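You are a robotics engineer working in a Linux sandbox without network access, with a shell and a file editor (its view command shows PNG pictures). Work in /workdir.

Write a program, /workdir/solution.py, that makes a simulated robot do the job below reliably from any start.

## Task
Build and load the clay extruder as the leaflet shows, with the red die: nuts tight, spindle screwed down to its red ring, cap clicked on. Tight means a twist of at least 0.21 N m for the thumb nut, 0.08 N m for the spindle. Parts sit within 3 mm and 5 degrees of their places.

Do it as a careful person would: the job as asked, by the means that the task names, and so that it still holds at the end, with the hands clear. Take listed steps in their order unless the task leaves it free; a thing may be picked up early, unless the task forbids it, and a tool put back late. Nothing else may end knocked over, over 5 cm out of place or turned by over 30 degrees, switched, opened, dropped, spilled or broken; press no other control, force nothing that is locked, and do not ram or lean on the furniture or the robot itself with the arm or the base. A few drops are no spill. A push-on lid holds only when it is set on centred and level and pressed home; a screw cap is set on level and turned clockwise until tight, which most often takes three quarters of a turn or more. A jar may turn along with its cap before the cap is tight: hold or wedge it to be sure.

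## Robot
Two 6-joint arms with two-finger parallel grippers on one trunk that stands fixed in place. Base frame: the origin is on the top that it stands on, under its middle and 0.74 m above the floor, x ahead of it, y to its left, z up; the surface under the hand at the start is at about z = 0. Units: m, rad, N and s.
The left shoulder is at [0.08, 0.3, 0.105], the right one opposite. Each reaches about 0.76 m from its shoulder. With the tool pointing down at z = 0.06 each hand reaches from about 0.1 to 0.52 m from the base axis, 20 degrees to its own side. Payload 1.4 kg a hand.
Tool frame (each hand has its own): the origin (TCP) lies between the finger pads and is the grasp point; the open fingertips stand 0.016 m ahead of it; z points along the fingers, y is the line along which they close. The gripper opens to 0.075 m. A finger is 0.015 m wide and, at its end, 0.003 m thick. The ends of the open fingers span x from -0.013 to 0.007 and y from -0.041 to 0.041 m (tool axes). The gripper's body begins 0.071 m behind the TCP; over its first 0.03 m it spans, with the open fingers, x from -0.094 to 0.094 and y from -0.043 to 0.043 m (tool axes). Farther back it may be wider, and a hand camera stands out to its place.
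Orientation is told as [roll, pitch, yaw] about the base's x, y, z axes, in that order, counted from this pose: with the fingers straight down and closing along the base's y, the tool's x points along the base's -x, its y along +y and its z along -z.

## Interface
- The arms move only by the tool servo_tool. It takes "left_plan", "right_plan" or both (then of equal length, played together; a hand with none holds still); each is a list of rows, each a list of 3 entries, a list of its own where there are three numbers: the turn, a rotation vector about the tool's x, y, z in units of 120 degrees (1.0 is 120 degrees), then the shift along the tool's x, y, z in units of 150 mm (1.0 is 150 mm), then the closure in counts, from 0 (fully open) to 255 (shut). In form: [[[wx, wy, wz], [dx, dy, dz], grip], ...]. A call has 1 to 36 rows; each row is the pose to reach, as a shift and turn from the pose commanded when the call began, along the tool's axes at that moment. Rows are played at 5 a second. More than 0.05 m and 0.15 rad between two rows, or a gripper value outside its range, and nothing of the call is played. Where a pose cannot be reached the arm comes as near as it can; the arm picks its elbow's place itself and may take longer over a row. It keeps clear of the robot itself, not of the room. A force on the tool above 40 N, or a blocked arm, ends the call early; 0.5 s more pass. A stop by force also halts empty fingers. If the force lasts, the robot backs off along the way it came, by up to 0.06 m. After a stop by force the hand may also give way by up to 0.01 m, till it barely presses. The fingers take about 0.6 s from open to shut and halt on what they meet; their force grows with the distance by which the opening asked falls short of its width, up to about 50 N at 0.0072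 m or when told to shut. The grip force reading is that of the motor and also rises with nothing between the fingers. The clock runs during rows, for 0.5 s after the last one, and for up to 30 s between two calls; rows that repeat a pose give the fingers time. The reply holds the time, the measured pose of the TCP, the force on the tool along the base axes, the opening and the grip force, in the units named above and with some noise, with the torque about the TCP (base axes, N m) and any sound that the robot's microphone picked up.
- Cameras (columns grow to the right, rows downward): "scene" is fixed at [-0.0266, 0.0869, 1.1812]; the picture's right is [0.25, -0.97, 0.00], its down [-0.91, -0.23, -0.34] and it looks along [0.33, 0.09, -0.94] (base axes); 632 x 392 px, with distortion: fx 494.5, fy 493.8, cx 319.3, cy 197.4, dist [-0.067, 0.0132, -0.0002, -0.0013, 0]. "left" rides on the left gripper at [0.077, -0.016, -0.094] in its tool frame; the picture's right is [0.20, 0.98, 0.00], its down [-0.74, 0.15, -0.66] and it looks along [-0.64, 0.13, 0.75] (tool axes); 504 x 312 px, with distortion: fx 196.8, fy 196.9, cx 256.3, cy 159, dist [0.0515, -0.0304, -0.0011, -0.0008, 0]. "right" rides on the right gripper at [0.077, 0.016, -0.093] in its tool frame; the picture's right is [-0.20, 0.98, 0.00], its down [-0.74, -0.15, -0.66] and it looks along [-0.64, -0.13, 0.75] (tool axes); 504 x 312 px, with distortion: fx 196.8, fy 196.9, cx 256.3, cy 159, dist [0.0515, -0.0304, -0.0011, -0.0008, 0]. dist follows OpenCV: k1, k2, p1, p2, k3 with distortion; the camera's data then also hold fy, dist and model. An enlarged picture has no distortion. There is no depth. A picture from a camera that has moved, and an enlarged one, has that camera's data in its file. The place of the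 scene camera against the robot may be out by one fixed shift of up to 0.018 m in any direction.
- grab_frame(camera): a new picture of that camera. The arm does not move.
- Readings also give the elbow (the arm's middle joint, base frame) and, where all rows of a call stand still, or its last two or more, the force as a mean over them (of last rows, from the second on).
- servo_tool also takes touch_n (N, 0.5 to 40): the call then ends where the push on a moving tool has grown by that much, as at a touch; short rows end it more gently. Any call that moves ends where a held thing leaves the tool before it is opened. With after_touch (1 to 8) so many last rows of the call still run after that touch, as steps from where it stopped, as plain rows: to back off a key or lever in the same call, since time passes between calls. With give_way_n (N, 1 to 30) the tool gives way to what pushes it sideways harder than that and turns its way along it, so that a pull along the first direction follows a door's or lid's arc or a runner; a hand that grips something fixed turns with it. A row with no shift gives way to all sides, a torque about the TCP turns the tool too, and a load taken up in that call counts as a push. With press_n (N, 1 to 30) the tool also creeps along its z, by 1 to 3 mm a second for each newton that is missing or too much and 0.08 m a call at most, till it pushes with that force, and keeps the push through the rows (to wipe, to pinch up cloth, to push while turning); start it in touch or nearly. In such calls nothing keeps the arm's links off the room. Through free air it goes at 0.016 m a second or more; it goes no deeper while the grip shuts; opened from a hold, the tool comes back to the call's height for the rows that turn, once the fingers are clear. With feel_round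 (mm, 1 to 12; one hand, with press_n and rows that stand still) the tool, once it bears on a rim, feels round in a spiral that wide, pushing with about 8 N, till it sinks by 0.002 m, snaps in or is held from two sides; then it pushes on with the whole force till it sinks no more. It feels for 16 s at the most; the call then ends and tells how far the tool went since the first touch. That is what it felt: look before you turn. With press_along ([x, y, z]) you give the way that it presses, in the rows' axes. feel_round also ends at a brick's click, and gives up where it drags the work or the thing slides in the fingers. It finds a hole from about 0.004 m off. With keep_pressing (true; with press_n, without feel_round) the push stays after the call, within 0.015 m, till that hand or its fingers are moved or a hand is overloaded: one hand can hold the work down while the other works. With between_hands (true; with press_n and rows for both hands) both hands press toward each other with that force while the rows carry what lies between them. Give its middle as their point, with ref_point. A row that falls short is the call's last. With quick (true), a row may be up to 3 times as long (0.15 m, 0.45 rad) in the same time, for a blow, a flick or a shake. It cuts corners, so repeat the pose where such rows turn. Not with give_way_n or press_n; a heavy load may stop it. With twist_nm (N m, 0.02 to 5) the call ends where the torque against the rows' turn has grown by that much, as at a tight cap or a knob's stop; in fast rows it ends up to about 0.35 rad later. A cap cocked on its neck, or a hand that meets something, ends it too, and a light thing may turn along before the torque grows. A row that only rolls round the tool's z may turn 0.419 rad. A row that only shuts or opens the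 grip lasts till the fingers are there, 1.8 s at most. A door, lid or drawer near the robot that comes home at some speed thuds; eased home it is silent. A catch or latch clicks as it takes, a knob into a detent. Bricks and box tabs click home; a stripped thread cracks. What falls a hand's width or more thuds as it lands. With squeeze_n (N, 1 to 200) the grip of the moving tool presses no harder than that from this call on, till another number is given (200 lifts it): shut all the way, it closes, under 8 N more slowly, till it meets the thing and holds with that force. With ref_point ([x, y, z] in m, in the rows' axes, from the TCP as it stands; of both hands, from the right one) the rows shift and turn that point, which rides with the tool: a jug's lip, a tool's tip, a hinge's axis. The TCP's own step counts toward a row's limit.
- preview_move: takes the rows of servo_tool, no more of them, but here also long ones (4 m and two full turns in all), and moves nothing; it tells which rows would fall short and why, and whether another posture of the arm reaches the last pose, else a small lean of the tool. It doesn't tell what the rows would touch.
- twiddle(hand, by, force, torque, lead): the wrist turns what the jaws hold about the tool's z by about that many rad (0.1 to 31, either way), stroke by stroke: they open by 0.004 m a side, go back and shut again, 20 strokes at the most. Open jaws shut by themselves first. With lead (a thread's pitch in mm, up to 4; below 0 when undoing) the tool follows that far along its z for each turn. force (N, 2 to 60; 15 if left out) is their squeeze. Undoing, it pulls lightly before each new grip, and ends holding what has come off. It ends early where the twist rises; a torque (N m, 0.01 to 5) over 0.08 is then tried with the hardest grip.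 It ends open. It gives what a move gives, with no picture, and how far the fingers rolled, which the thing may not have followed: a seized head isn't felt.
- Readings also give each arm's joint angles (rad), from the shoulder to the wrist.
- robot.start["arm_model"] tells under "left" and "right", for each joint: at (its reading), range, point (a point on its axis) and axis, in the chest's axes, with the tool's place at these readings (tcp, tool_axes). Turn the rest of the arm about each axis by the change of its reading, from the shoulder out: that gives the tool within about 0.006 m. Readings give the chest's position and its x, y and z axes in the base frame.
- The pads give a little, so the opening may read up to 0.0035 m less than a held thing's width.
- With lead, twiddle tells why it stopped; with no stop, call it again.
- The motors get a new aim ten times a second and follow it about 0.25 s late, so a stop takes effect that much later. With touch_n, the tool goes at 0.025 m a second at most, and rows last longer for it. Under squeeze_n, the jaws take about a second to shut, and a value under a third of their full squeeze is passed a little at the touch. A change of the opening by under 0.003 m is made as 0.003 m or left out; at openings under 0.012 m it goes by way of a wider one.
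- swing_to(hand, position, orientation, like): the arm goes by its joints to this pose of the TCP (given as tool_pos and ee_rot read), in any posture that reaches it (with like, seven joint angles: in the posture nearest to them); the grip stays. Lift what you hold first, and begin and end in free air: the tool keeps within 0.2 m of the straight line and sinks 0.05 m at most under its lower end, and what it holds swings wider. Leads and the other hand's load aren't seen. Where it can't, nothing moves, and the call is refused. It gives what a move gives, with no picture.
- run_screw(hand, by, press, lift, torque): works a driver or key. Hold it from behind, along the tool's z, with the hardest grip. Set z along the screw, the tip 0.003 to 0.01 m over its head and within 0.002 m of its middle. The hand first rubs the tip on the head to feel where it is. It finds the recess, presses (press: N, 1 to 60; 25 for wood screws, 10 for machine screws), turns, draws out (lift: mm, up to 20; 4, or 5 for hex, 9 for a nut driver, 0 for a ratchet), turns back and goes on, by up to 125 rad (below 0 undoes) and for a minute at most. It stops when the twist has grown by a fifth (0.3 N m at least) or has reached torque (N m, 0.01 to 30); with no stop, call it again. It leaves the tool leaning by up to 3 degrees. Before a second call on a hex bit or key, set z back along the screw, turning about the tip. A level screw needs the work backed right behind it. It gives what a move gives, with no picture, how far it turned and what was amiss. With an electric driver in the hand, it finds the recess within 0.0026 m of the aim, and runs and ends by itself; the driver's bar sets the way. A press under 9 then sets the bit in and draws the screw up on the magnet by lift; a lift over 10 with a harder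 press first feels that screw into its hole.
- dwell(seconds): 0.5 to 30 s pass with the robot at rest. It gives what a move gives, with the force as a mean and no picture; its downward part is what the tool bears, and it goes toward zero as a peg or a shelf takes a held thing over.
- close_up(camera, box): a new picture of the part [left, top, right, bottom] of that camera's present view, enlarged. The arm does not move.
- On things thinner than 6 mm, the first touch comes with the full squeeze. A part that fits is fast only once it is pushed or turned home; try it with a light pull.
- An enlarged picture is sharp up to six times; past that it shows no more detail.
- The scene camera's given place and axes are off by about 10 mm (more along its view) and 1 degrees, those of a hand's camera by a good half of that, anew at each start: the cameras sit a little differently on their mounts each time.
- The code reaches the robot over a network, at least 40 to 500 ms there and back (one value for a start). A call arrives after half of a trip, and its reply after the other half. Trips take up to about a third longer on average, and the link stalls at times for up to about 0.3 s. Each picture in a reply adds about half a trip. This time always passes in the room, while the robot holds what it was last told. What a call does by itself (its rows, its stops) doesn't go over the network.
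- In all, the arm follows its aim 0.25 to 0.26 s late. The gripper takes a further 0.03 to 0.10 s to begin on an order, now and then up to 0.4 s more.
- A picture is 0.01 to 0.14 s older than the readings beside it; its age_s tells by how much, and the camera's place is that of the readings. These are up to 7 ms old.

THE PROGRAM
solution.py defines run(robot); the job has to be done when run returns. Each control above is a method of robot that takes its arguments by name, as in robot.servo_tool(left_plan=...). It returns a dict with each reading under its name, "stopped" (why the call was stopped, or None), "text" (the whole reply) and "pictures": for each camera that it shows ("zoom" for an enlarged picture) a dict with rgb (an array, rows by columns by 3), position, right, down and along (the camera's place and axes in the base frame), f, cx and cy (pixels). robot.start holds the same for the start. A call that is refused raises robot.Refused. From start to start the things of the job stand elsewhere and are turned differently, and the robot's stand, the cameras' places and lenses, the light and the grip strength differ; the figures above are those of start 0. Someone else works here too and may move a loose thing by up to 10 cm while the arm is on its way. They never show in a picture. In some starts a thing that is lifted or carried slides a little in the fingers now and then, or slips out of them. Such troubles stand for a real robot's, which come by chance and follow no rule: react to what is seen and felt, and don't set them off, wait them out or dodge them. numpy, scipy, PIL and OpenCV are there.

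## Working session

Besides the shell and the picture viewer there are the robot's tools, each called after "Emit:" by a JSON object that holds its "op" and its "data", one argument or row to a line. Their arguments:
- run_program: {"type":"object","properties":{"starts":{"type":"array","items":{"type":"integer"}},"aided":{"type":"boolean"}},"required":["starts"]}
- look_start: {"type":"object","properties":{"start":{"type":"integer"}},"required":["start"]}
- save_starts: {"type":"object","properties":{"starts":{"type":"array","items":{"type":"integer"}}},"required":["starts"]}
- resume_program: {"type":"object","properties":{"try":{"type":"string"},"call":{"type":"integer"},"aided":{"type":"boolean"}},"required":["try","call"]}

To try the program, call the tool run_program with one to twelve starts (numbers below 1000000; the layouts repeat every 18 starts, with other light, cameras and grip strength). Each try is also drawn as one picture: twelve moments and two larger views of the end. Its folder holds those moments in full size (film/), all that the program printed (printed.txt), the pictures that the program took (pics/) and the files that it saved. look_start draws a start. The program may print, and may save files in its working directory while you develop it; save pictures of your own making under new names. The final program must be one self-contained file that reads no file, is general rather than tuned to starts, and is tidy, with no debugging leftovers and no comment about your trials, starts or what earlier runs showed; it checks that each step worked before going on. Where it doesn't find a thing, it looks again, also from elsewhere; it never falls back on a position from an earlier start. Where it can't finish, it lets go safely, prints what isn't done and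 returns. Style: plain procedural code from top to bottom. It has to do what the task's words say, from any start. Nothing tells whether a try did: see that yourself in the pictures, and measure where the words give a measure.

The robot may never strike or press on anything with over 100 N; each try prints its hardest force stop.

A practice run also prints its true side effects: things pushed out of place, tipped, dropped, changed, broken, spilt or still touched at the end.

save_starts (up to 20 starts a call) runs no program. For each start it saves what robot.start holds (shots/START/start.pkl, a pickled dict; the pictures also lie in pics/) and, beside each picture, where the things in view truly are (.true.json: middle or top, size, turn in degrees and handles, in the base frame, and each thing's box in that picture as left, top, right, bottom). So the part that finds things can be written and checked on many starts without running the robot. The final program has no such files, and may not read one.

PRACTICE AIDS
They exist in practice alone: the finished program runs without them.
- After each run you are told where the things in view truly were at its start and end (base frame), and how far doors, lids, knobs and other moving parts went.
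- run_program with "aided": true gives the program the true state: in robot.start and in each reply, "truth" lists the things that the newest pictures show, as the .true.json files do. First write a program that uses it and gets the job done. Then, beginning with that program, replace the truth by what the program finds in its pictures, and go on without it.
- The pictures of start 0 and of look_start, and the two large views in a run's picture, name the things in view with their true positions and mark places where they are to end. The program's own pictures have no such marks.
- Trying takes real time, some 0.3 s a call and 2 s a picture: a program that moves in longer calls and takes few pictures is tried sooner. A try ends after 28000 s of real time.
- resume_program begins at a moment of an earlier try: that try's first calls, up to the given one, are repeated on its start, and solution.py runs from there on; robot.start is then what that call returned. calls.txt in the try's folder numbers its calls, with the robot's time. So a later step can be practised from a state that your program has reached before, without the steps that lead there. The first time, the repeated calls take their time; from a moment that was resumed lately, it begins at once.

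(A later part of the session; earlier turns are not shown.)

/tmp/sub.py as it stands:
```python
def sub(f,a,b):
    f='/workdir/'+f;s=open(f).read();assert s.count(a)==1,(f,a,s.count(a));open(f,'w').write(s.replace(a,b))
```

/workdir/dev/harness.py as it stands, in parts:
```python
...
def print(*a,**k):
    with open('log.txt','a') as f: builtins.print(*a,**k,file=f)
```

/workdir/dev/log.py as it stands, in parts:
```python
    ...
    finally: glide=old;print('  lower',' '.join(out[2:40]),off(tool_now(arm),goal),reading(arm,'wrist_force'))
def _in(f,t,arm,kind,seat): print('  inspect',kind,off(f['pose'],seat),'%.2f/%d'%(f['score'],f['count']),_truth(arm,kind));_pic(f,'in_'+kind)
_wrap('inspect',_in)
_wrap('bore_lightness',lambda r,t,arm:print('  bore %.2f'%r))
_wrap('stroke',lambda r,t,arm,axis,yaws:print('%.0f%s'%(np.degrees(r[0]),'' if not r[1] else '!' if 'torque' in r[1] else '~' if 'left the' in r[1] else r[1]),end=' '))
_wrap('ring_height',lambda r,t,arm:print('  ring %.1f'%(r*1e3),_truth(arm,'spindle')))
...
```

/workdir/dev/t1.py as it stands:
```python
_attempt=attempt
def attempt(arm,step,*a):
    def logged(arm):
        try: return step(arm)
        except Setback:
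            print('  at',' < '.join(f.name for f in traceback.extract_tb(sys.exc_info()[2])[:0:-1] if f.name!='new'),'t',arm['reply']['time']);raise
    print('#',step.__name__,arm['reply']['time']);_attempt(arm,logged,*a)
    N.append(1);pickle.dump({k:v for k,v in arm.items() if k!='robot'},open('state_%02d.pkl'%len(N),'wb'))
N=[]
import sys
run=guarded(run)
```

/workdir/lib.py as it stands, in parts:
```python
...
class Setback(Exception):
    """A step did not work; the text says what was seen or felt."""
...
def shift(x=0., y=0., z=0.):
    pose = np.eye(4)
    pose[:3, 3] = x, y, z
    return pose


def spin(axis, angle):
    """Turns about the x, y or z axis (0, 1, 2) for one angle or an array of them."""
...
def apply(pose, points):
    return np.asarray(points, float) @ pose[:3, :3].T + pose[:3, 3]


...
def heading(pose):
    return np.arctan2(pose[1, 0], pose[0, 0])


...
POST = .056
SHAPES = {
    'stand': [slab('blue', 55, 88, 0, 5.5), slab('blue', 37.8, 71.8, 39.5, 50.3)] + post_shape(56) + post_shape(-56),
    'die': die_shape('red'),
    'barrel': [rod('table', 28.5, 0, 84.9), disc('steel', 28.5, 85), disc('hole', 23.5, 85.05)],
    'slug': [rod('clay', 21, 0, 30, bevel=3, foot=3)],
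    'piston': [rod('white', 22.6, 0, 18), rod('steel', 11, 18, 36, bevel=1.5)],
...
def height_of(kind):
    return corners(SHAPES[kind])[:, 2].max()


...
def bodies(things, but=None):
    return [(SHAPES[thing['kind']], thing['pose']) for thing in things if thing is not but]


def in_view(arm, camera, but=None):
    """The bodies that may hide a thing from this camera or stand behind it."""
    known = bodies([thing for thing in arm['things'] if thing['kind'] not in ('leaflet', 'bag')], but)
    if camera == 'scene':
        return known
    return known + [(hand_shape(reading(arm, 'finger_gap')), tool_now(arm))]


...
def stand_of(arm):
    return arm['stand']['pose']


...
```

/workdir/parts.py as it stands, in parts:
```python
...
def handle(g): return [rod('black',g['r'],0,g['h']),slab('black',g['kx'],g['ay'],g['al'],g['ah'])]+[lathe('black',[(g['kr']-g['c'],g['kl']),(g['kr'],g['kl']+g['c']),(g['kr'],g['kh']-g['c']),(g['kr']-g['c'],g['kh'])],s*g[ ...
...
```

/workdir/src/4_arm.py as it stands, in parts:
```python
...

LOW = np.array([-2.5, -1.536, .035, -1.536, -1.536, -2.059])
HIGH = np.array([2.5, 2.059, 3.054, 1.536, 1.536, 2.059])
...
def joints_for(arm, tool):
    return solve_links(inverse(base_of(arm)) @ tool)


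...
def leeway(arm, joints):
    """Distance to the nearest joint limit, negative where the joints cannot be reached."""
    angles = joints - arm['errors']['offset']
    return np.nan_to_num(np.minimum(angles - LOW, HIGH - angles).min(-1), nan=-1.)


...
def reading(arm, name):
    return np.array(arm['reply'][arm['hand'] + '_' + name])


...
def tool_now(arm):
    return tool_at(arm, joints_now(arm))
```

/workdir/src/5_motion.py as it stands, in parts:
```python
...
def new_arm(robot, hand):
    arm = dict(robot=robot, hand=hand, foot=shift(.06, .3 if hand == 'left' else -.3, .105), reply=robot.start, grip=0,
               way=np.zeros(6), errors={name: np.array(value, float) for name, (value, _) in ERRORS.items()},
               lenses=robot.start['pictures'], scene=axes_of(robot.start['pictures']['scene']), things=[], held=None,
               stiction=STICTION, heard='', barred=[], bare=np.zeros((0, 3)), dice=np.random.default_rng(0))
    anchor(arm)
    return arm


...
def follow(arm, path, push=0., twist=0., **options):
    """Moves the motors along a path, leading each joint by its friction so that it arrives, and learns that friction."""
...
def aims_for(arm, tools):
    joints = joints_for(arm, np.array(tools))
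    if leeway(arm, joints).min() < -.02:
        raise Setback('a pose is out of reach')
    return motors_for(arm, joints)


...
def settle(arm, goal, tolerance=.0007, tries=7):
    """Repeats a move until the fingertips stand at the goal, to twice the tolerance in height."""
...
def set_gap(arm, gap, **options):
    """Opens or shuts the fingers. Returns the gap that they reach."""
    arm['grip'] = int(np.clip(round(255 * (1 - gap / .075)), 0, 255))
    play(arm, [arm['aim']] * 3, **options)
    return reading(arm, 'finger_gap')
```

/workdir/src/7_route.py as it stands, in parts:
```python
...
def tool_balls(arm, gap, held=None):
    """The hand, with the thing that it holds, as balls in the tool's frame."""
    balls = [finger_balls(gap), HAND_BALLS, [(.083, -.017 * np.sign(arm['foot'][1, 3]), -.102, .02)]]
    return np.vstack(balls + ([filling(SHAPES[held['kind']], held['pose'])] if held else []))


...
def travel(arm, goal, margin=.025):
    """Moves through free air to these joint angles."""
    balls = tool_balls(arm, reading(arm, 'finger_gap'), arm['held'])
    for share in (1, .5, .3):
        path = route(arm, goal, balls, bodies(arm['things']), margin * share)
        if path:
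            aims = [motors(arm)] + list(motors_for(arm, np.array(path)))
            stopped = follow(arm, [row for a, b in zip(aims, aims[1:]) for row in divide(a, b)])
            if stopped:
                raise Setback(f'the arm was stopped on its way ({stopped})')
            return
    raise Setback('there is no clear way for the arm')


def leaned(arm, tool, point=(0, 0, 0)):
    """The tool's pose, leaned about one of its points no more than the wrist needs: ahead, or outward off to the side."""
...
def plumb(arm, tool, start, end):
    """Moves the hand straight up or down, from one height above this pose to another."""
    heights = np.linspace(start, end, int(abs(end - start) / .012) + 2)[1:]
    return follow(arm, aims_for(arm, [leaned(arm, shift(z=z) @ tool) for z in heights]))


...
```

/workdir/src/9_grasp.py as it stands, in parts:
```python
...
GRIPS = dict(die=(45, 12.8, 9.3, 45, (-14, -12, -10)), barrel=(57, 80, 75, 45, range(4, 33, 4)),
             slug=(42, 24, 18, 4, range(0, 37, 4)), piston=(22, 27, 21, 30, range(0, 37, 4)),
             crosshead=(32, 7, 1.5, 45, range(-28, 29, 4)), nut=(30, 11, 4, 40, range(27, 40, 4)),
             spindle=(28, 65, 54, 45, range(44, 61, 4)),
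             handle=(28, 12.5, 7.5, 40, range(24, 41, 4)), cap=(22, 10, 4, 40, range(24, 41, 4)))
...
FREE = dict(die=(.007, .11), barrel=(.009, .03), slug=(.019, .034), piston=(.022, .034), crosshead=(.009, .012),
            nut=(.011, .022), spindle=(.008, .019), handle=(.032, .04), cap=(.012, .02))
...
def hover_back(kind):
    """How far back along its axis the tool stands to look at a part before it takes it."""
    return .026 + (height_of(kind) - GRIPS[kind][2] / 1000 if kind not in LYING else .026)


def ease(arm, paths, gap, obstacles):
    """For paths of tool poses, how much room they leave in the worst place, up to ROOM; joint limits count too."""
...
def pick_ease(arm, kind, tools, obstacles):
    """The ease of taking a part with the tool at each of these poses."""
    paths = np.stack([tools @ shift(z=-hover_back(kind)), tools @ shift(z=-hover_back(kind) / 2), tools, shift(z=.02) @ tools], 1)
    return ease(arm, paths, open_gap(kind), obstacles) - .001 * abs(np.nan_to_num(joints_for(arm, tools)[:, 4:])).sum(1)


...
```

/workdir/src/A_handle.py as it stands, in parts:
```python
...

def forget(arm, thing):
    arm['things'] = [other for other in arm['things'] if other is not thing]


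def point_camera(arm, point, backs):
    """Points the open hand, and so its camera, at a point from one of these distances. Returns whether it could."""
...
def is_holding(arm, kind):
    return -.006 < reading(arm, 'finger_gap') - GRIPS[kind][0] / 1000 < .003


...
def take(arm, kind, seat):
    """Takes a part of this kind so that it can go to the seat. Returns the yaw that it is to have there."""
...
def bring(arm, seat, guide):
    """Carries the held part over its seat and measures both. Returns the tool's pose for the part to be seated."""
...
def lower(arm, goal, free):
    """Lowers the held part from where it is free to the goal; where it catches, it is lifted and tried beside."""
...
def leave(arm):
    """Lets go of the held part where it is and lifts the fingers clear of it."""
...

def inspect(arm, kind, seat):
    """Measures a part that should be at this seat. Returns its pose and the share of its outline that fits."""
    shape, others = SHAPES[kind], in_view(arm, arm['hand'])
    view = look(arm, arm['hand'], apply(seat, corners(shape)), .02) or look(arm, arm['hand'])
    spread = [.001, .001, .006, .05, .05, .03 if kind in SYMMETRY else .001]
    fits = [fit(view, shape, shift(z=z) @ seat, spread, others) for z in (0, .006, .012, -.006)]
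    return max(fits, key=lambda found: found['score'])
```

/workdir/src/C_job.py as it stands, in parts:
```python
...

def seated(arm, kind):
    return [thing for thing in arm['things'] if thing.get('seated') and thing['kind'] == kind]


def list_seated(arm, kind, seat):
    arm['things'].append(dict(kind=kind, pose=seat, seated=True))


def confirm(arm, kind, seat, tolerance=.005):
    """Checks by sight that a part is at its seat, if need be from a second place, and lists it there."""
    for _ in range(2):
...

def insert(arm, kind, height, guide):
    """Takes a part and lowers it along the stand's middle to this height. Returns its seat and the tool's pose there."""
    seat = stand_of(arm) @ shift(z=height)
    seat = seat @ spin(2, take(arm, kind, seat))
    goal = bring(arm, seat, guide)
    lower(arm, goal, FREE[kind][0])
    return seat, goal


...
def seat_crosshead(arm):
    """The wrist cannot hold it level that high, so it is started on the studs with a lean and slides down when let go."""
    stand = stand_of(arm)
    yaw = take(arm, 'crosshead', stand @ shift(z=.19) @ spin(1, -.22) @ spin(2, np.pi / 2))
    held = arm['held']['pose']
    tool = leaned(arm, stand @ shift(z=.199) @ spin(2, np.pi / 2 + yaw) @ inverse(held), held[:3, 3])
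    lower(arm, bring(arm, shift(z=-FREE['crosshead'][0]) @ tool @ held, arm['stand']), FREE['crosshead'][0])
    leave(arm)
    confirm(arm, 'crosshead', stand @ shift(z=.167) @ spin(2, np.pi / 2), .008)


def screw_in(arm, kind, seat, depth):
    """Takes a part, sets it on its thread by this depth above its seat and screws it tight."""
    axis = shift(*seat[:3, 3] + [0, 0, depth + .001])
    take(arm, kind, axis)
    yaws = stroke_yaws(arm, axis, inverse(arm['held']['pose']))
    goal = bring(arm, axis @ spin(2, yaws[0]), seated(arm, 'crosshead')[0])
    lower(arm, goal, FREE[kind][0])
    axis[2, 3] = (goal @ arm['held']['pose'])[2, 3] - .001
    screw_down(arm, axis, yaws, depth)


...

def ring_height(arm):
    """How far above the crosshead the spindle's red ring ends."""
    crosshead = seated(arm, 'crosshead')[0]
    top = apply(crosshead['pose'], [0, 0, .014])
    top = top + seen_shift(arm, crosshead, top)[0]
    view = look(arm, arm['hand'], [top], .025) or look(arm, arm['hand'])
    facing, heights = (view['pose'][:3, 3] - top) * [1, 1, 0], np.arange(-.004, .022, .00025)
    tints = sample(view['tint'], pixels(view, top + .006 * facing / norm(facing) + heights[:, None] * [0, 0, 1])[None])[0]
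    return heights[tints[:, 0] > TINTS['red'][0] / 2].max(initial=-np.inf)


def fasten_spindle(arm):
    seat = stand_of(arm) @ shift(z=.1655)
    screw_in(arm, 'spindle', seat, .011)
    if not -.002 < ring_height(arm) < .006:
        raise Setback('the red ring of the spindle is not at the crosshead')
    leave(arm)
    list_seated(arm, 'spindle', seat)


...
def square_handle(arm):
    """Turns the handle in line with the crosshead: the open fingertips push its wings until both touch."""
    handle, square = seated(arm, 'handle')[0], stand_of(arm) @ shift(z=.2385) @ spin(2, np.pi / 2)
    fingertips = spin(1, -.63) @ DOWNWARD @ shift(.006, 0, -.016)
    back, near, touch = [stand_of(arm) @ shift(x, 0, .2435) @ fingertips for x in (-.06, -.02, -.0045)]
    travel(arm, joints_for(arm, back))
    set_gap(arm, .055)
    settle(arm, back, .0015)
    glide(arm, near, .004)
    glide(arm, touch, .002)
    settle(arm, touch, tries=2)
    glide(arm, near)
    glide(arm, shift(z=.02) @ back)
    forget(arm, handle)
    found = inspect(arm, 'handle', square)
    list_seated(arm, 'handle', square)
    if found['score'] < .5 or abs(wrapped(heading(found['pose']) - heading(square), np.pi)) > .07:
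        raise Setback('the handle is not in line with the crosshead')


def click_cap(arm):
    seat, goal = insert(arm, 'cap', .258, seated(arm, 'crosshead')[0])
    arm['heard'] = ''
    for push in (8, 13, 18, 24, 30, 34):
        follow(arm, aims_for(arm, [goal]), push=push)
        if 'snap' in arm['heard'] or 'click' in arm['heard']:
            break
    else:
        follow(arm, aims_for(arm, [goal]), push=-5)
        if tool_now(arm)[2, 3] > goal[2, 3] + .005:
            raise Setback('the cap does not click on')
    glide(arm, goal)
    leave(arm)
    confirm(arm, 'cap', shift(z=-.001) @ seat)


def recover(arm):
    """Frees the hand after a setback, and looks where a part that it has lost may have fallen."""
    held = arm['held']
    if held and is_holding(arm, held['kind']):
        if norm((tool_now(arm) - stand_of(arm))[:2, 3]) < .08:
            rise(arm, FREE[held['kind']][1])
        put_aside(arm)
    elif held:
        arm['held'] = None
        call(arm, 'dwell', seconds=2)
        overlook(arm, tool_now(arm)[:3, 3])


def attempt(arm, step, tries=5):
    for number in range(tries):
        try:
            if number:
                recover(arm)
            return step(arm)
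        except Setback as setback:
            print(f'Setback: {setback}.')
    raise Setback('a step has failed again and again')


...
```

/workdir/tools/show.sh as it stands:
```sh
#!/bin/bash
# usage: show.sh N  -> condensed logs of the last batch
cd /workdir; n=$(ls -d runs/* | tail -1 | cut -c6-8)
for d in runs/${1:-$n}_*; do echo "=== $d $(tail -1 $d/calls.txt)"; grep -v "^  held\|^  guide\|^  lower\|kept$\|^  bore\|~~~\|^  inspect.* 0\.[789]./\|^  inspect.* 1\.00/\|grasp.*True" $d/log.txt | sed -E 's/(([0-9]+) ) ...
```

```bash
cd /workdir && cat > src/B_screw.py <<'E'
# ---------------------------------------------------------------- screwing

# pitch (m), how far the part goes down its thread (m), the twist that ends a stroke (N m), squeeze (N)
THREADS = dict(nut=(.00125, .007, .35, 60), spindle=(.00175, .011, .3, 50))


def stroke_yaws(arm, axis, grip):
    """The widest clear run of yaws through which the hand can turn the held part on this axis, clockwise."""
    yaws = np.radians(np.arange(120, -121, -4))
    tools = axis @ spin(2, yaws) @ grip
    gap = GRIPS[arm['held']['kind']][0] / 1000 + .012
    clear = ease(arm, np.stack([shift(z=z) @ tools for z in (.01, -.012)], 1), gap, bodies(arm['things'])) > 0
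    run = max(np.split(np.arange(len(yaws)), np.flatnonzero(~clear)), key=len)
    if len(run) < 12:
        raise Setback('there is no room to turn the hand')
    return yaws[run[clear[run]]]


def start_thread(arm, kind, seat, guide):
    """Takes a part, sets it on its thread above this seat and lists it there."""
    depth = THREADS[kind][1]
    axis = shift(*seat[:3, 3] + [0, 0, depth + .001])
    take(arm, kind, axis)
    yaws = stroke_yaws(arm, axis, inverse(arm['held']['pose']))
    goal = bring(arm, axis @ spin(2, yaws[0]), guide)
    lower(arm, goal, FREE[kind][0])
    axis[2, 3] = (goal @ arm['held']['pose'])[2, 3] - .001
    arm['thread'] = list_seated(arm, kind, axis)
    arm['thread'].update(end=axis[2, 3] - depth, yaws=yaws, grip=inverse(arm['held']['pose']))


def stroke(arm, thread):
    """Turns the held part down its thread. Returns the angle turned and why the stroke ended early, if it did."""
    (pitch, _, twist, _), yaws = THREADS[thread['kind']], thread['yaws']
    tools = np.array([shift(z=pitch * (yaw - yaws[0]) / 2 / np.pi) @ thread['pose'] @ spin(2, yaw) for yaw in yaws]) @ thread['grip']
    stopped = follow(arm, aims_for(arm, tools), push=1, twist_nm=twist)
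    turned = yaws[0] - heading(tool_now(arm) @ inverse(thread['grip']))
    thread['pose'][2, 3] = max(thread['pose'][2, 3] - pitch * turned / 2 / np.pi, thread['end'])
    return turned, stopped


def regrip(arm, thread):
    """Opens the fingers, brings the hand to where its strokes begin, from round or above the thread, and grips again."""
    kind, axis, grip, first = thread['kind'], thread['pose'], thread['grip'], thread['yaws'][0]
    start, gap = axis @ spin(2, first) @ grip, GRIPS[kind][0] / 1000 + .012
    if arm['held']:
        arm['held'] = None
        set_gap(arm, gap)
        follow(arm, aims_for(arm, axis @ spin(2, np.linspace(heading(tool_now(arm) @ inverse(grip)), first, 16)) @ grip))
    else:
        set_gap(arm, gap)
        travel(arm, joints_for(arm, leaned(arm, shift(z=hover_back(kind)) @ start)))
        plumb(arm, start, hover_back(kind), 0)
    settle(arm, start, .0015)
    set_gap(arm, 0, squeeze_n=THREADS[kind][3])
    arm['held'] = dict(kind=kind, pose=inverse(grip))
    if not is_holding(arm, kind):
        forget(arm, thread)
        arm['thread'] = None
        raise Setback(f'the {kind} is not on its thread')


def screw_down(arm, thread):
    """Turns a part down its thread until strokes in a row end early, by their twist or by slipping; it takes more of them high up."""
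    pitch, depth = THREADS[thread['kind']][:2]
    stops = 0
    for number in range(int(1.6 * depth / pitch * 2 * np.pi / np.ptp(thread['yaws'])) + 6):
        if number or not arm['held']:
            regrip(arm, thread)
        _, stopped = stroke(arm, thread)
        stops = stops + 1 + ('torque' in stopped) if stopped else 0
        if stops >= (5 if thread['pose'][2, 3] < thread['end'] + .003 else 10):
            return
    raise Setback(f'the {thread["kind"]} does not get tight')
E
cat > /tmp/e.py <<'E'
import sys;sys.path.insert(0,'tools')
from sub import sub
sub('src/4_arm.py',"LOW = np.array([-2.5, -1.536, .035,","LOW = np.array([-2.5, -1.536, .58,")
sub('src/9_grasp.py',"tools, shift(z=.02) @ tools], 1)","tools, shift(z=.028) @ tools], 1)")
sub('src/7_route.py',"""    balls = tool_balls(arm, reading(arm, 'finger_gap'), arm['held'])
    for share""","""    if leeway(arm, goal) < 0:
        raise Setback('a pose is out of reach')
    balls = tool_balls(arm, reading(arm, 'finger_gap'), arm['held'])
    for share""")
sub('src/5_motion.py',"things=[], held=None,\n               stiction","things=[], held=None,\n               thread=None, stiction")
A='src/A_handle.py'
sub(A,'''def forget(arm, thing):''','''def seated(arm, kind):
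    return [thing for thing in arm['things'] if thing.get('seated') and thing['kind'] == kind]


def list_seated(arm, kind, seat):
    arm['things'].append(dict(kind=kind, pose=seat, seated=True))
    return arm['things'][-1]


def forget(arm, thing):''')
sub(A,'''def inspect(arm, kind, seat):
    """Measures a part that should be at this seat. Returns its pose and the share of its outline that fits."""
    shape, others = SHAPES[kind], in_view(arm, arm['hand'])
''','''def inspect(arm, thing, seat):
    """Measures a listed part that should be at this seat. Returns its pose and the share of its outline that fits."""
    kind, shape, others = thing['kind'], SHAPES[thing['kind']], in_view(arm, arm['hand'], thing)
''')
C='src/C_job.py'
s=open(C).read()
a=s.index('def seated(');b=s.index('def insert(')
s=s[:a]+'''def confirm(arm, thing, seat, tolerance=.005):
    """Checks by sight that a listed part is at its seat, if need be from a second place."""
    kind = thing['kind']
    for again in (False, True):
        if again:
            point_camera(arm, apply(seat, [0, 0, height_of(kind)]), (.06, .09, .13))
        found = inspect(arm, thing, seat)
        above = found['pose'][2, 3] - seat[2, 3]
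        if found['score'] > .55 and -.006 < above < tolerance and found['pose'][2, 2] > np.cos(.09):
            thing['pose'] = seat
            return
    if thing is not arm['thread']:
        forget(arm, thing)
    elif found['score'] > .55:
        thing['pose'][2, 3] = thing['end'] + above
    raise Setback(f'the {kind} is not seen at its seat')


'''+s[b:]
a=s.index('def screw_in(');b=s.index('def ring_height(')
s=s[:a]+'''def screw_in(arm, kind, seat):
    """Screws a part of this kind down to the seat; one that is already on its thread is gripped again there."""
    if not arm['thread']:
        start_thread(arm, kind, seat, seated(arm, 'crosshead')[0])
    screw_down(arm, arm['thread'])


def fasten_nut(arm):
    first = all(nut is arm['thread'] for nut in seated(arm, 'nut'))
    seat = stand_of(arm) @ shift(0, POST if first else -POST, .181)
    screw_in(arm, 'nut', seat)
    leave(arm)
    confirm(arm, arm['thread'], seat, .003)
    arm['thread'] = None


'''+s[b:]
open(C,'w').write(s)
for k in ('die','barrel','handle'): sub(C,"confirm(arm, '%s', seat)"%k,"confirm(arm, list_seated(arm, '%s', seat), seat)"%k)
sub(C,"    confirm(arm, 'crosshead', stand @ shift(z=.167) @ spin(2, np.pi / 2), .008)","    seat = stand @ shift(z=.167) @ spin(2, np.pi / 2)\n    confirm(arm, list_seated(arm, 'crosshead', seat), seat, .008)")
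sub(C,"confirm(arm, 'cap', shift(z=-.001) @ seat)","confirm(arm, list_seated(arm, 'cap', seat), shift(z=-.001) @ seat)")
sub(C,'''    screw_in(arm, 'spindle', seat, .011)
    if not -.002 < ring_height(arm) < .006:
        raise Setback('the red ring of the spindle is not at the crosshead')
    leave(arm)
    list_seated(arm, 'spindle', seat)
''','''    screw_in(arm, 'spindle', seat)
    ring = ring_height(arm)
    if not -.002 < ring < .005:
        arm['thread']['pose'][2, 3] = arm['thread']['end'] + max(ring - .0025, 0)
        raise Setback('the red ring of the spindle is not at the crosshead')
    leave(arm)
    arm['thread'] = None
''')
sub(C,'''    forget(arm, handle)
    found = inspect(arm, 'handle', square)
    list_seated(arm, 'handle', square)
''','''    found, handle['pose'] = inspect(arm, handle, square), square
''')
sub(C,'''    if held and is_holding(arm, held['kind']):
''','''    if held and arm['thread']:
        leave(arm)
    elif held and is_holding(arm, held['kind']):
''')
sub(C,'''def attempt(arm, step, tries=5):
''','''def attempt(arm, step, tries=5):
    arm['barred'] = []
''')
L='dev/log.py'
sub(L,"def _in(f,t,arm,kind,seat): print(","def _in(f,t,arm,thing,seat): kind=thing['kind'];print(")
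sub(L,"lambda r,t,arm,axis,yaws:print('%.0f%s'","lambda r,t,arm,thread:print('%.0f%s'")
E
python3 /tmp/e.py && python3 tools/build.py dev/harness.py dev/log.py dev/t1.py && python3 -c "import solution"
```

```text
(no output)
```

Emit:
{"op": "run_program", "data": {
  "starts": [1,3,7,8,5,6]
}}

```text
start 1: the program ran to its end; ended at 3418 s after 1310 calls; force stops 0; side effects: none; picture: runs/045_start1/film.png
truly, at the start (base frame, m): strap die middle [0.431, 0.033, 0.008], turned 131.0 degrees; extruder barrel middle [0.453, -0.112, 0.043], turned 117.0 degrees; clay slug middle [0.479, -0.2, 0.015], turned -93.0 degrees; clay slug middle [0.453, 0.118, 0.015], turned 112.0 degrees; piston middle [0.33, 0.013, 0.018], turned -92.0 degrees; crosshead middle [0.387, -0.485, 0.007], turned 170.0 degrees; wing handle middle [0.24, -0.205, 0.009], turned -71.0 degrees; thumb nut middle [0.133, -0.207, 0.008], turned 108.0 degrees; thumb nut middle [0.212, -0.513, 0.008], turned -87.0 degrees; spindle middle [0.242, -0.404, 0.012], turned -26.0 degrees; lock cap middle [0.229, -0.334, 0.009], turned 166.0 degrees; bagged clay middle [0.45, 0.35, 0.043], turned -94.0 degrees; spindle block middle [0.425, -0.4, 0.017], turned -90.0 degrees; coil die middle [0.265, 0.11, 0.008], turned -70.0 degrees; star die middle [0.255, -0.07, 0.008], turned -70.0 degrees; leaflet middle [0.633, 0.012, 0.133], turned -85.0 degrees
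truly, at the end (base frame, m): strap die middle [0.361, -0.2, 0.06], turned 92.0 degrees; extruder barrel middle [0.36, -0.2, 0.105], turned 72.0 degrees; clay slug middle [0.362, -0.199, 0.083], turned 81.0 degrees; piston middle [0.36, -0.2, 0.146], turned -123.0 degrees; crosshead middle [0.36, -0.201, 0.174], turned -90.0 degrees; wing handle middle [0.361, -0.201, 0.248], turned 90.0 degrees; thumb nut middle [0.36, -0.256, 0.189], turned 140.0 degrees; thumb nut middle [0.36, -0.144, 0.189], turned 39.0 degrees; spindle middle [0.36, -0.201, 0.215], turned -109.0 degrees; spindle block middle [0.425, -0.4, 0.017], turned -90.0 degrees

start 3: the program ran to its end; ended at 4401 s after 1409 calls; force stops 0; side effects: none; picture: runs/045_start3/film.png
truly, at the start (base frame, m): strap die middle [0.174, -0.071, 0.008], turned 154.0 degrees; extruder barrel middle [0.366, 0.051, 0.043], turned 20.0 degrees; clay slug middle [0.469, -0.053, 0.015], turned -175.0 degrees; clay slug middle [0.524, -0.369, 0.015], turned -121.0 degrees; piston middle [0.439, -0.165, 0.018], turned -132.0 degrees; crosshead middle [0.288, -0.479, 0.007], turned -99.0 degrees; wing handle middle [0.29, -0.313, 0.009], turned 88.0 degrees; thumb nut middle [0.216, -0.382, 0.008], turned -29.0 degrees; thumb nut middle [0.134, -0.458, 0.008], turned -165.0 degrees; spindle middle [0.302, -0.621, 0.012], turned 11.0 degrees; lock cap middle [0.465, -0.385, 0.009], turned -67.0 degrees; bagged clay middle [0.45, 0.25, 0.043], turned -94.0 degrees; spindle block middle [0.425, -0.5, 0.017], turned -90.0 degrees; star die middle [0.255, -0.17, 0.008], turned -70.0 degrees; leaflet middle [0.623, -0.065, 0.133], turned -87.0 degrees; coil die middle [0.265, 0.01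, 0.008], turned -70.0 degrees
truly, at the end (base frame, m): extruder barrel middle [0.36, -0.3, 0.105], turned -30.0 degrees; piston middle [0.36, -0.3, 0.146], turned -149.0 degrees; crosshead middle [0.36, -0.3, 0.174], turned 90.0 degrees; wing handle middle [0.29, -0.313, 0.009], turned 88.0 degrees; thumb nut middle [0.36, -0.356, 0.189], turned 40.0 degrees; thumb nut middle [0.36, -0.244, 0.189], turned -81.0 degrees; spindle middle [0.36, -0.3, 0.215], turned -127.0 degrees; lock cap middle [0.465, -0.385, 0.009], turned -67.0 degrees; spindle block middle [0.425, -0.5, 0.017], turned -90.0 degrees

start 7: the program ran to its end; ended at 786 s after 433 calls; force stops 0; side effects: none; picture: runs/045_start7/film.png
truly, at the start (base frame, m): strap die middle [0.232, 0.298, 0.008], turned -24.0 degrees; extruder barrel middle [0.149, 0.429, 0.043], turned 46.0 degrees; clay slug middle [0.473, 0.282, 0.015], turned -59.0 degrees; clay slug middle [0.362, 0.603, 0.015], turned -4.0 degrees; piston middle [0.463, 0.561, 0.018], turned 74.0 degrees; crosshead middle [0.158, 0.078, 0.007], turned -6.0 degrees; wing handle middle [0.207, 0.179, 0.009], turned -36.0 degrees; thumb nut middle [0.464, 0.361, 0.008], turned 102.0 degrees; thumb nut middle [0.311, 0.169, 0.008], turned 78.0 degrees; spindle middle [0.524, 0.174, 0.013], turned 5.0 degrees; lock cap middle [0.274, 0.073, 0.009], turned 115.0 degrees; long ware board middle [0.48, -0.2, 0.006], turned -88.0 degrees; star die middle [0.255, 0.43, 0.008], turned -70.0 degrees; spindle block middle [0.425, 0.1, 0.017], turned -90.0 degrees; leaflet middle [0.636, 0.525, 0.133], turned -89.0 degrees; coil die middle [0.265, 0.61, 0.008], turned -70.0 degrees
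truly, at the end (base frame, m): strap die middle [0.36, 0.299, 0.06], turned 92.0 degrees; extruder barrel middle [0.36, 0.3, 0.105], turned -44.0 degrees; clay slug middle [0.359, 0.297, 0.113], turned -89.0 degrees; clay slug middle [0.359, 0.299, 0.083], turned -47.0 degrees; piston middle [0.36, 0.3, 0.146], turned 45.0 degrees; crosshead middle [0.36, 0.299, 0.174], turned 90.0 degrees; wing handle middle [0.207, 0.179, 0.009], turned -36.0 degrees; thumb nut middle [0.251, -0.021, 0.008], turned 97.0 degrees; thumb nut middle [0.295, 0.685, 0.008], turned 173.0 degrees; spindle middle [0.524, 0.174, 0.013], turned 5.0 degrees; star die middle [0.255, 0.43, 0.008], turned -70.0 degrees; coil die middle [0.265, 0.61, 0.008], turned -70.0 degrees

start 8: the program ran to its end; ended at 710 s after 450 calls; force stops 0; side effects: none; picture: runs/045_start8/film.png
truly, at the start (base frame, m): strap die middle [0.366, 0.607, 0.008], turned -117.0 degrees; extruder barrel middle [0.493, 0.566, 0.043], turned -167.0 degrees; clay slug middle [0.293, 0.481, 0.015], turned 83.0 degrees; clay slug middle [0.437, 0.286, 0.015], turned 17.0 degrees; piston middle [0.438, 0.392, 0.018], turned -81.0 degrees; crosshead middle [0.506, 0.175, 0.007], turned 50.0 degrees; wing handle middle [0.204, 0.23, 0.009], turned 149.0 degrees; thumb nut middle [0.508, 0.281, 0.008], turned -8.0 degrees; thumb nut middle [0.277, -0.058, 0.008], turned -113.0 degrees; spindle middle [0.408, 0.131, 0.012], turned -73.0 degrees; lock cap middle [0.213, 0.149, 0.009], turned -32.0 degrees; coil die middle [0.265, 0.56, 0.008], turned -70.0 degrees; long ware board middle [0.48, -0.25, 0.006], turned -88.0 degrees; star die middle [0.255, 0.38, 0.008], turned -70.0 degrees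; bagged clay middle [0.45, 0.8, 0.043], turned -94.0 degrees; spindle block middle [0.425, 0.05, 0.017], turned -90.0 degrees
truly, at the end (base frame, m): strap die middle [0.36, 0.249, 0.06], turned 86.0 degrees; extruder barrel middle [0.36, 0.25, 0.105], turned 150.0 degrees; clay slug middle [0.359, 0.248, 0.113], turned 13.0 degrees; clay slug middle [0.361, 0.25, 0.083], turned -59.0 degrees; piston middle [0.36, 0.251, 0.146], turned -112.0 degrees; crosshead middle [0.36, 0.25, 0.174], turned -90.0 degrees; wing handle middle [0.204, 0.23, 0.009], turned 149.0 degrees; thumb nut middle [0.454, 0.536, 0.008], turned 64.0 degrees; thumb nut middle [0.277, -0.058, 0.008], turned -113.0 degrees; spindle middle [0.408, 0.131, 0.012], turned -73.0 degrees; lock cap middle [0.213, 0.149, 0.009], turned -32.0 degrees; coil die middle [0.265, 0.56, 0.008], turned -70.0 degrees; star die middle [0.255, 0.38, 0.008], turned -70.0 degrees

start 5: the program ran to its end; ended at 2843 s after 1196 calls; force stops 0; side effects: none; picture: runs/045_start5/film.png
truly, at the start (base frame, m): strap die middle [0.084, -0.083, 0.008], turned 104.0 degrees; extruder barrel middle [0.38, 0.045, 0.043], turned -58.0 degrees; clay slug middle [0.216, -0.383, 0.015], turned 149.0 degrees; clay slug middle [0.449, -0.07, 0.015], turned 12.0 degrees; piston middle [0.382, 0.135, 0.018], turned 58.0 degrees; crosshead middle [0.502, -0.189, 0.007], turned -87.0 degrees; wing handle middle [0.302, -0.311, 0.009], turned 111.0 degrees; thumb nut middle [0.141, -0.152, 0.008], turned 94.0 degrees; thumb nut middle [0.229, -0.234, 0.008], turned -102.0 degrees; spindle middle [0.181, -0.491, 0.012], turned 157.0 degrees; lock cap middle [0.495, -0.407, 0.009],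 turned 143.0 degrees; bagged clay middle [0.45, 0.35, 0.043], turned -94.0 degrees; spindle block middle [0.425, -0.4, 0.017], turned -90.0 degrees; coil die middle [0.265, 0.11, 0.008], turned -70.0 degrees; star die middle [0.255, -0.07, 0.008], turned -70.0 degrees; leaflet middle [0.661, 0.037, 0.133], turned -88.0 degrees
truly, at the end (base frame, m): extruder barrel middle [0.36, -0.2, 0.105], turned -102.0 degrees; piston middle [0.36, -0.2, 0.146], turned 27.0 degrees; crosshead middle [0.361, -0.201, 0.174], turned -90.0 degrees; wing handle middle [0.362, -0.201, 0.248], turned -89.0 degrees; thumb nut middle [0.36, -0.256, 0.189], turned 115.0 degrees; thumb nut middle [0.36, -0.144, 0.189], turned -134.0 degrees; spindle middle [0.361, -0.201, 0.215], turned -94.0 degrees; lock cap middle [0.495, -0.407, 0.009], turned 143.0 degrees; spindle block middle [0.425, -0.4, 0.017], turned -90.0 degrees

start 6: the program ran to its end; ended at 3020 s after 1546 calls; force stops 0; side effects: none; picture: runs/045_start6/film.png
truly, at the start (base frame, m): strap die middle [0.099, 0.466, 0.008], turned 156.0 degrees; extruder barrel middle [0.491, 0.329, 0.043], turned 177.0 degrees; clay slug middle [0.394, 0.632, 0.015], turned -59.0 degrees; clay slug middle [0.488, 0.572, 0.015], turned 80.0 degrees; piston middle [0.433, 0.501, 0.018], turned -159.0 degrees; crosshead middle [0.104, 0.117, 0.007], turned 132.0 degrees; wing handle middle [0.217, 0.324, 0.009], turned 25.0 degrees; thumb nut middle [0.468, 0.189, 0.008], turned -18.0 degrees; thumb nut middle [0.282, 0.038, 0.008], turned -96.0 degrees; spindle middle [0.502, 0.058, 0.013], turned -73.0 degrees; lock cap middle [0.173, 0.217, 0.009], turned 27.0 degrees; coil die middle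 [0.265, 0.61, 0.008], turned -70.0 degrees; long ware board middle [0.48, -0.2, 0.006], turned -88.0 degrees; star die middle [0.255, 0.43, 0.008], turned -70.0 degrees; bagged clay middle [0.45, 0.85, 0.043], turned -94.0 degrees; spindle block middle [0.425, 0.1, 0.017], turned -90.0 degrees
truly, at the end (base frame, m): strap die middle [0.36, 0.3, 0.06], turned 89.0 degrees; extruder barrel middle [0.361, 0.3, 0.105], turned 133.0 degrees; clay slug middle [0.36, 0.299, 0.113], turned -101.0 degrees; clay slug middle [0.362, 0.303, 0.083], turned 73.0 degrees; piston middle [0.361, 0.301, 0.146], turned 173.0 degrees; crosshead middle [0.36, 0.3, 0.174], turned 90.0 degrees; wing handle middle [0.252, -0.102, 0.017], turned 114.0 degrees; thumb nut middle [0.36, 0.244, 0.189], turned -42.0 degrees; thumb nut middle [0.36, 0.356, 0.189], turned -16.0 degrees; spindle middle [0.36, 0.3, 0.215], turned -150.0 degrees; lock cap middle [0.173, 0.217, 0.009], turned 27.0 degrees; star die middle [0.255, 0.43, 0.008], turned -70.0 degrees; coil die middle [0.265, 0.61, 0.008], turned -70.0 degrees
```

```bash
cd /workdir; tools/show.sh "" 220
```

```text
=== runs/045_start1 1310 3417.8 s servo_tool
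# calibrate 55.5 # seat_die 161.2 
  laid [ 184.3 -594.1   26.2]
# seat_barrel 271.0 # load_slug 319.8 # load_slug 369.5 # seat_piston 426.1 # seat_crosshead 492.3 # fasten_nut 545.6 
119.. 120 119 119 120 119 120 120 120 119 120 24! 25! 29!   inspect nut [ 1.   0.2 -1.9 -0.9  1.1  0. ] 0.97/107 []
# fasten_nut 1015.3 
  laid [ 290.9 -398.5   21.1]
124 124 123.. 124 123.. 86! 124 88! 89! 76~   inspect nut [ 1.   0.3 -1.5 -0.3  0.9 -0. ] 0.96/105 []
# fasten_spindle 1457.0 
123 124.. 123 124 123! 124 124 124 123 123 123 124 124 124 123 123 123 62! 123 124 123.. 100! 8! 123 62! 123 123 62! 124   at screw_down < screw_in < fasten_spindle t 2224.1
Setback: the spindle does not get tight.
123 123 114! 123.. 99! 123 123 123 124 124 123 123 124 123.. 124 123 123 123 124 123.. 80! 123 123   at screw_down < screw_in < fasten_spindle t 2905.4
Setback: the spindle does not get tight.
114! 123.. 61! 114! 63!   guide crosshead [ 0.6 -1.3 -0.7] 0.81/106
  ring 4.0 []
# seat_handle 3151.6 
  at travel < lay_down < take < insert < seat_handle t 3187.8
Setback: there is no clear way for the arm.
  not seen handle FORGOTTEN
  laid [ 104.6 -136.1   26.1]
  laid [ 214.1 -483.4   24.4]
# square_handle 3328.0 
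  inspect handle [ 0.1  0.5  1.2 -0.4 -2.2  0.1] 0.36/55 []
  at square_handle t 3344.0
Setback: the handle is not in line with the crosshead.
  inspect handle [ 0.1  0.1  1.  -0.5 -2.1 -0. ] 0.35/54 []
  at square_handle t 3361.0
Setback: the handle is not in line with the crosshead.
  inspect handle [ 0.   0.2  0.9 -0.4 -1.8 -0. ] 0.37/58 []
  at square_handle t 3379.6
Setback: the handle is not in line with the crosshead.
  inspect handle [ 0.2  0.3  0.9 -0.4 -2.2  0. ] 0.35/54 []
  at square_handle t 3396.6
Setback: the handle is not in line with the crosshead.
  inspect handle [ 0.3 -0.1  0.9 -0.4 -2.2 -0.3] 0.38/58 []
  at square_handle t 3413.6
Setback: the handle is not in line with the crosshead.
Stopping: a step has failed again and again.
# stand_back 3413.6 
Not done: the turn of the handle, the cap.
=== runs/045_start3 1409 4401.0 s servo_tool
# calibrate 21.2 # seat_die 144.5 # seat_barrel 216.0 # load_slug 266.5 # load_slug 321.9 # seat_piston 370.4 # seat_crosshead 424.1 
  not seen spindle FORGOTTEN
# fasten_nut 480.6 
76 76 76 75 76 76 75 75 76 75 75 76.. 75 76.. 75 76.. 75 75 75 74! 76 76~ 77~ 78~ 77 47! 78~ 78~ 77 78~ 78~ 50! 50!   inspect nut [ 1.1  0.2 -0.7  0.2  1.1 -0. ] 0.95/104 []
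# fasten_nut 1146.0 
115 116.. 115 115 116.. 74! 2! 33!   inspect nut [ 0.7 -0.1 -0.6 -0.4  1.1 -0. ] 0.94/103 []
# fasten_spindle 1539.3 
  laid [ 155.6 -133.7   20.5]
  STOP stopped in row 9 (right hand): the held thing left the tool; the comma 1624.6
  at travel < bring < start_thread < screw_in < fasten_spindle t 1625.7
Setback: the arm was stopped on its way (stopped in row 9 (right hand): the held thing left the tool; the commanded pose is now the measured one).
116 115 116 115 116.. 115 116 116 115 116 113! 116.. 110! 116 57! 116 115 116.. 58! 116   at screw_down < screw_in < fasten_spindle t 2344.7
Setback: the spindle does not get tight.
116.. 57! 116 116 116 115 22! 116.. 75! 116 57! 116..   at screw_down < screw_in < fasten_spindle t 2994.8
Setback: the spindle does not get tight.
0! 116.. 1! 116 116 116 115 116.. 115 116..   at screw_down < screw_in < fasten_spindle t 3636.9
Setback: the spindle does not get tight.
1! 115 116 60! 116 116 115 116.. 115 116 116   at screw_down < screw_in < fasten_spindle t 4392.6
Setback: the spindle does not get tight.
Stopping: a step has failed again and again.
# stand_back 4392.6 
Not done: the spindle, the handle, the turn of the handle, the cap.
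=== runs/045_start5 1196 2842.7 s servo_tool
# calibrate 20.6 # seat_die 130.2 # seat_barrel 192.5 # load_slug 243.6 # load_slug 288.7 # seat_piston 336.4 # seat_crosshead 394.1 
  inspect crosshead [ 1.6 -0.1 -2.1 -0.7 -2.3 -0.5] 0.68/80 []
# fasten_nut 445.8 
108 108 105! 108.. 107 107 108 107.. 109 108 108 107 106 68~ 107~ 58! 64!   inspect nut [ 1.1 -0.4 -3.4 -0.7  1.2  0. ] 0.93/99 []
# fasten_nut 1089.9 
112 111 112 112 111 112 111 112 112 111 111 111 112 111 112 112 111 112! 112 108 45! 54~ 20!   inspect nut [ 1.3 -0.7 -2.3 -0.7  0.6 -0. ] 0.93/102 []
# fasten_spindle 1647.3 
  laid [ 161.1 -174.1   20.5]
9! 98! 116 9! 101! 116 116 117 116 116 116 102! 116.. 117 116 116 19! 116.. 4! 116.. 9! 116   at screw_down < screw_in < fasten_spindle t 2303.4
Setback: the spindle does not get tight.
111! 116.. 112! 116.. 114! 2! 111!   guide crosshead [ 0.3 -0.6 -0.5] 0.72/67
  ring 3.5 []
# seat_handle 2636.2 
  laid [ 168.9 -589.1   24.6]
  inspect handle [ 2.7 -1.7 -2.1 -0.4  0.1  0.1] 0.67/85 []
# square_handle 2741.7 
  inspect handle [ 0.7 -1.9  0.1 -1.  -1.3 -1.5] 0.30/45 []
  at square_handle t 2762.2
Setback: the handle is not in line with the crosshead.
  inspect handle [-0.  -1.5 -0.1  0.7  0.6  0.1] 0.22/34 []
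  at square_handle t 2784.8
Setback: the handle is not in line with the crosshead.
  inspect handle [-0.2 -1.2  0.   1.   1.1  0.2] 0.25/38 []
  at square_handle t 2803.6
Setback: the handle is not in line with the crosshead.
  inspect handle [ 0.6 -2.   0.3 -0.9 -1.1 -1.4] 0.32/49 []
  at square_handle t 2820.9
Setback: the handle is not in line with the crosshead.
  inspect handle [ 0.5 -1.9  0.2 -0.3 -0.4 -1.2] 0.32/50 []
  at square_handle t 2838.4
Setback: the handle is not in line with the crosshead.
Stopping: a step has failed again and again.
# stand_back 2838.4 
Not done: the turn of the handle, the cap.
=== runs/045_start6 1546 3020.4 s servo_tool
# calibrate 39.4 # seat_die 133.1 # seat_barrel 181.1 # load_slug 228.8 # load_slug 278.9 # seat_piston 330.7 # seat_crosshead 385.1 # fasten_nut 431.4 
103.. 104 104 103 104 103.. 11! 12! 12!   inspect nut [ 0.7  0.7 -0.5 -0.5  0.9 -0. ] 0.91/100 []
# fasten_nut 799.0 
  not seen spindle FORGOTTEN
  at stroke_yaws < start_thread < screw_in < fasten_nut t 820.4
Setback: there is no room to turn the hand.
  laid [ 51.3 709.4  18.8]
104 103.. 104 103.. 103! 102 102 27! 100 54! 99 99 3! 99 5! 5! 98 99 99 99 100 100 100   at screw_down < screw_in < fasten_nut t 1507.5
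Setback: the nut does not get tight.
92~ 101 102 12! 102 102 102 13! 14! 102 102 103 15! 16! 63!   inspect nut [ 1.9  0.7 -1.5  0.9  1.   0. ] 0.93/100 []
# fasten_spindle 1710.1 
  laid [303.7 120.8  20.2]
107   HEARD thud, thud 1853.7
  at regrip < screw_down < screw_in < fasten_spindle t 1860.3
Setback: the spindle is not on its thread.
103 103 104 103.. 104 103 103! 103.. 104 103 103 103! 57! 7!   guide crosshead [-0.3  0.3 -0.6] 0.83/64
  ring 3.5 []
# seat_handle 2295.7 
  laid [ 61.2 600.   24. ]
  at aims_for < glide < glide < lower < lower < insert < seat_handle t 2360.0
Setback: a pose is out of reach.
  laid [247.6 -41.   21.4]
  at aims_for < glide < glide < lower < lower < insert < seat_handle t 2409.0
Setback: a pose is out of reach.
  not seen handle FORGOTTEN
  laid [265.1 -76.4  22.1]
  not seen handle FORGOTTEN
  grasp 2447 handle False lean 40 [272.9 -93.4   0. ] gap 44.4
  not seen handle FORGOTTEN
  grasp 2474 handle False lean 40 [273.4 -93.7   0. ] gap 44.5
  not seen handle FORGOTTEN
  grasp 2501 handle False lean 40 [273.6 -93.5   0. ] gap 44.2
  not seen handle FORGOTTEN
  grasp 2510 handle False lean 40 [270.1 -91.8   0. ] gap 44.0
  not seen handle FORGOTTEN
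  grasp 2537 handle False lean 40 [272.8 -93.5   0. ] gap 44.5
  not seen handle FORGOTTEN
  grasp 2547 handle False lean 40 [269.9 -91.5   0. ] gap 43.4
  not seen handle FORGOTTEN
  grasp 2575 handle False lean 40 [273.2 -93.4   0. ] gap 43.7
  not seen handle FORGOTTEN
  grasp 2602 handle False lean 40 [273.1 -93.3   0. ] gap 43.7
  at take < insert < seat_handle t 2605.7
Setback: the handle could not be taken.
  not seen handle FORGOTTEN
  grasp 2628 handle False lean 40 [272.2 -93.7   0. ] gap 44.2
  not seen handle FORGOTTEN
  grasp 2655 handle False lean 40 [272.7 -93.4   0. ] gap 44.5
  not seen handle FORGOTTEN
  grasp 2682 handle False lean 40 [272.5 -93.5   0. ] gap 44.2
  not seen handle FORGOTTEN
  grasp 2708 handle False lean 40 [272.4 -93.9   0. ] gap 44.2
  not seen handle FORGOTTEN
  grasp 2735 handle False lean 40 [273.  -94.1   0. ] gap 44.5
  not seen handle FORGOTTEN
  grasp 2762 handle False lean 40 [271.4 -94.5   0. ] gap 43.4
  not seen handle FORGOTTEN
  grasp 2790 handle False lean 40 [271.6 -94.1   0. ] gap 43.8
  not seen handle FORGOTTEN
  at take < insert < seat_handle t 2799.3
Setback: the handle could not be taken.
  not seen handle FORGOTTEN
  grasp 2821 handle False lean 40 [273.3 -93.3   0. ] gap 44.3
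  not seen handle FORGOTTEN
  grasp 2848 handle False lean 40 [273.4 -93.2   0. ] gap 44.5
  not seen handle FORGOTTEN
  grasp 2875 handle False lean 40 [272.4 -94.    0. ] gap 44.0
  not seen handle FORGOTTEN
  grasp 2902 handle False lean 40 [272.  -93.2   0. ] gap 44.2
  not seen handle FORGOTTEN
  grasp 2929 handle False lean 40 [273.2 -93.8   0. ] gap 44.5
  not seen handle FORGOTTEN
  grasp 2955 handle False lean 40 [272.6 -93.1   0. ] gap 44.2
  not seen handle FORGOTTEN
  grasp 2982 handle False lean 40 [272.6 -93.4   0. ] gap 44.2
  not seen handle FORGOTTEN
  grasp 3009 handle False lean 40 [274.  -93.1   0. ] gap 44.2
  at take < insert < seat_handle t 3012.9
Setback: the handle could not be taken.
Stopping: a step has failed again and again.
# stand_back 3012.9 
Not done: the handle, the turn of the handle, the cap.
=== runs/045_start7 433 785.4 s servo_tool
# calibrate 16.8 # seat_die 158.5 # seat_barrel 234.9 # load_slug 287.1 # load_slug 352.9 # seat_piston 422.6 # seat_crosshead 482.6 # fasten_nut 559.9 
  at stroke_yaws < start_thread < screw_in < fasten_nut t 593.2
Setback: there is no room to turn the hand.
  laid [436.5 502.   19.8]
  at stroke_yaws < start_thread < screw_in < fasten_nut t 628.8
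Setback: there is no room to turn the hand.
  laid [238.1 -11.6  19.3]
  STOP stopped in row 6 (left hand): the held thing left the tool; the comman 684.2
  at measure_held < grasp < take < start_thread < screw_in < fasten_nut t 685.4
Setback: the nut is no longer between the fingers.
  at stroke_yaws < start_thread < screw_in < fasten_nut t 728.9
Setback: there is no room to turn the hand.
  laid [336.5 461.9  19.3]
  at stroke_yaws < start_thread < screw_in < fasten_nut t 767.7
Setback: there is no room to turn the hand.
Stopping: a step has failed again and again.
# stand_back 767.7 
  laid [277.7 680.4  20.1]
Not done: the first nut, the second nut, the spindle, the handle, the turn of the handle, the cap.
=== runs/045_start8 450 709.7 s servo_tool
# calibrate 38.8 # seat_die 133.3 
  not seen barrel FORGOTTEN
  grasp 139 die False lean -12 [353.5 608.2  -3.2] gap 52.2
# seat_barrel 235.3 
  not seen barrel FORGOTTEN
# load_slug 306.8 # load_slug 365.4 # seat_piston 410.8 # seat_crosshead 458.6 # fasten_nut 514.3 
  at stroke_yaws < start_thread < screw_in < fasten_nut t 553.2
Setback: there is no room to turn the hand.
  laid [238.1 634.5  20. ]
  at stroke_yaws < start_thread < screw_in < fasten_nut t 592.9
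Setback: there is no room to turn the hand.
  laid [376.6 476.6  20.2]
  at stroke_yaws < start_thread < screw_in < fasten_nut t 630.3
Setback: there is no room to turn the hand.
  laid [ 41.8 650.6  19.2]
  at stroke_yaws < start_thread < screw_in < fasten_nut t 660.6
Setback: there is no room to turn the hand.
  laid [418.1 514.2  20.2]
  at stroke_yaws < start_thread < screw_in < fasten_nut t 695.5
Setback: there is no room to turn the hand.
Stopping: a step has failed again and again.
# stand_back 695.5 
  laid [437.  536.9  19.4]
Not done: the first nut, the second nut, the spindle, the handle, the turn of the handle, the cap.
```

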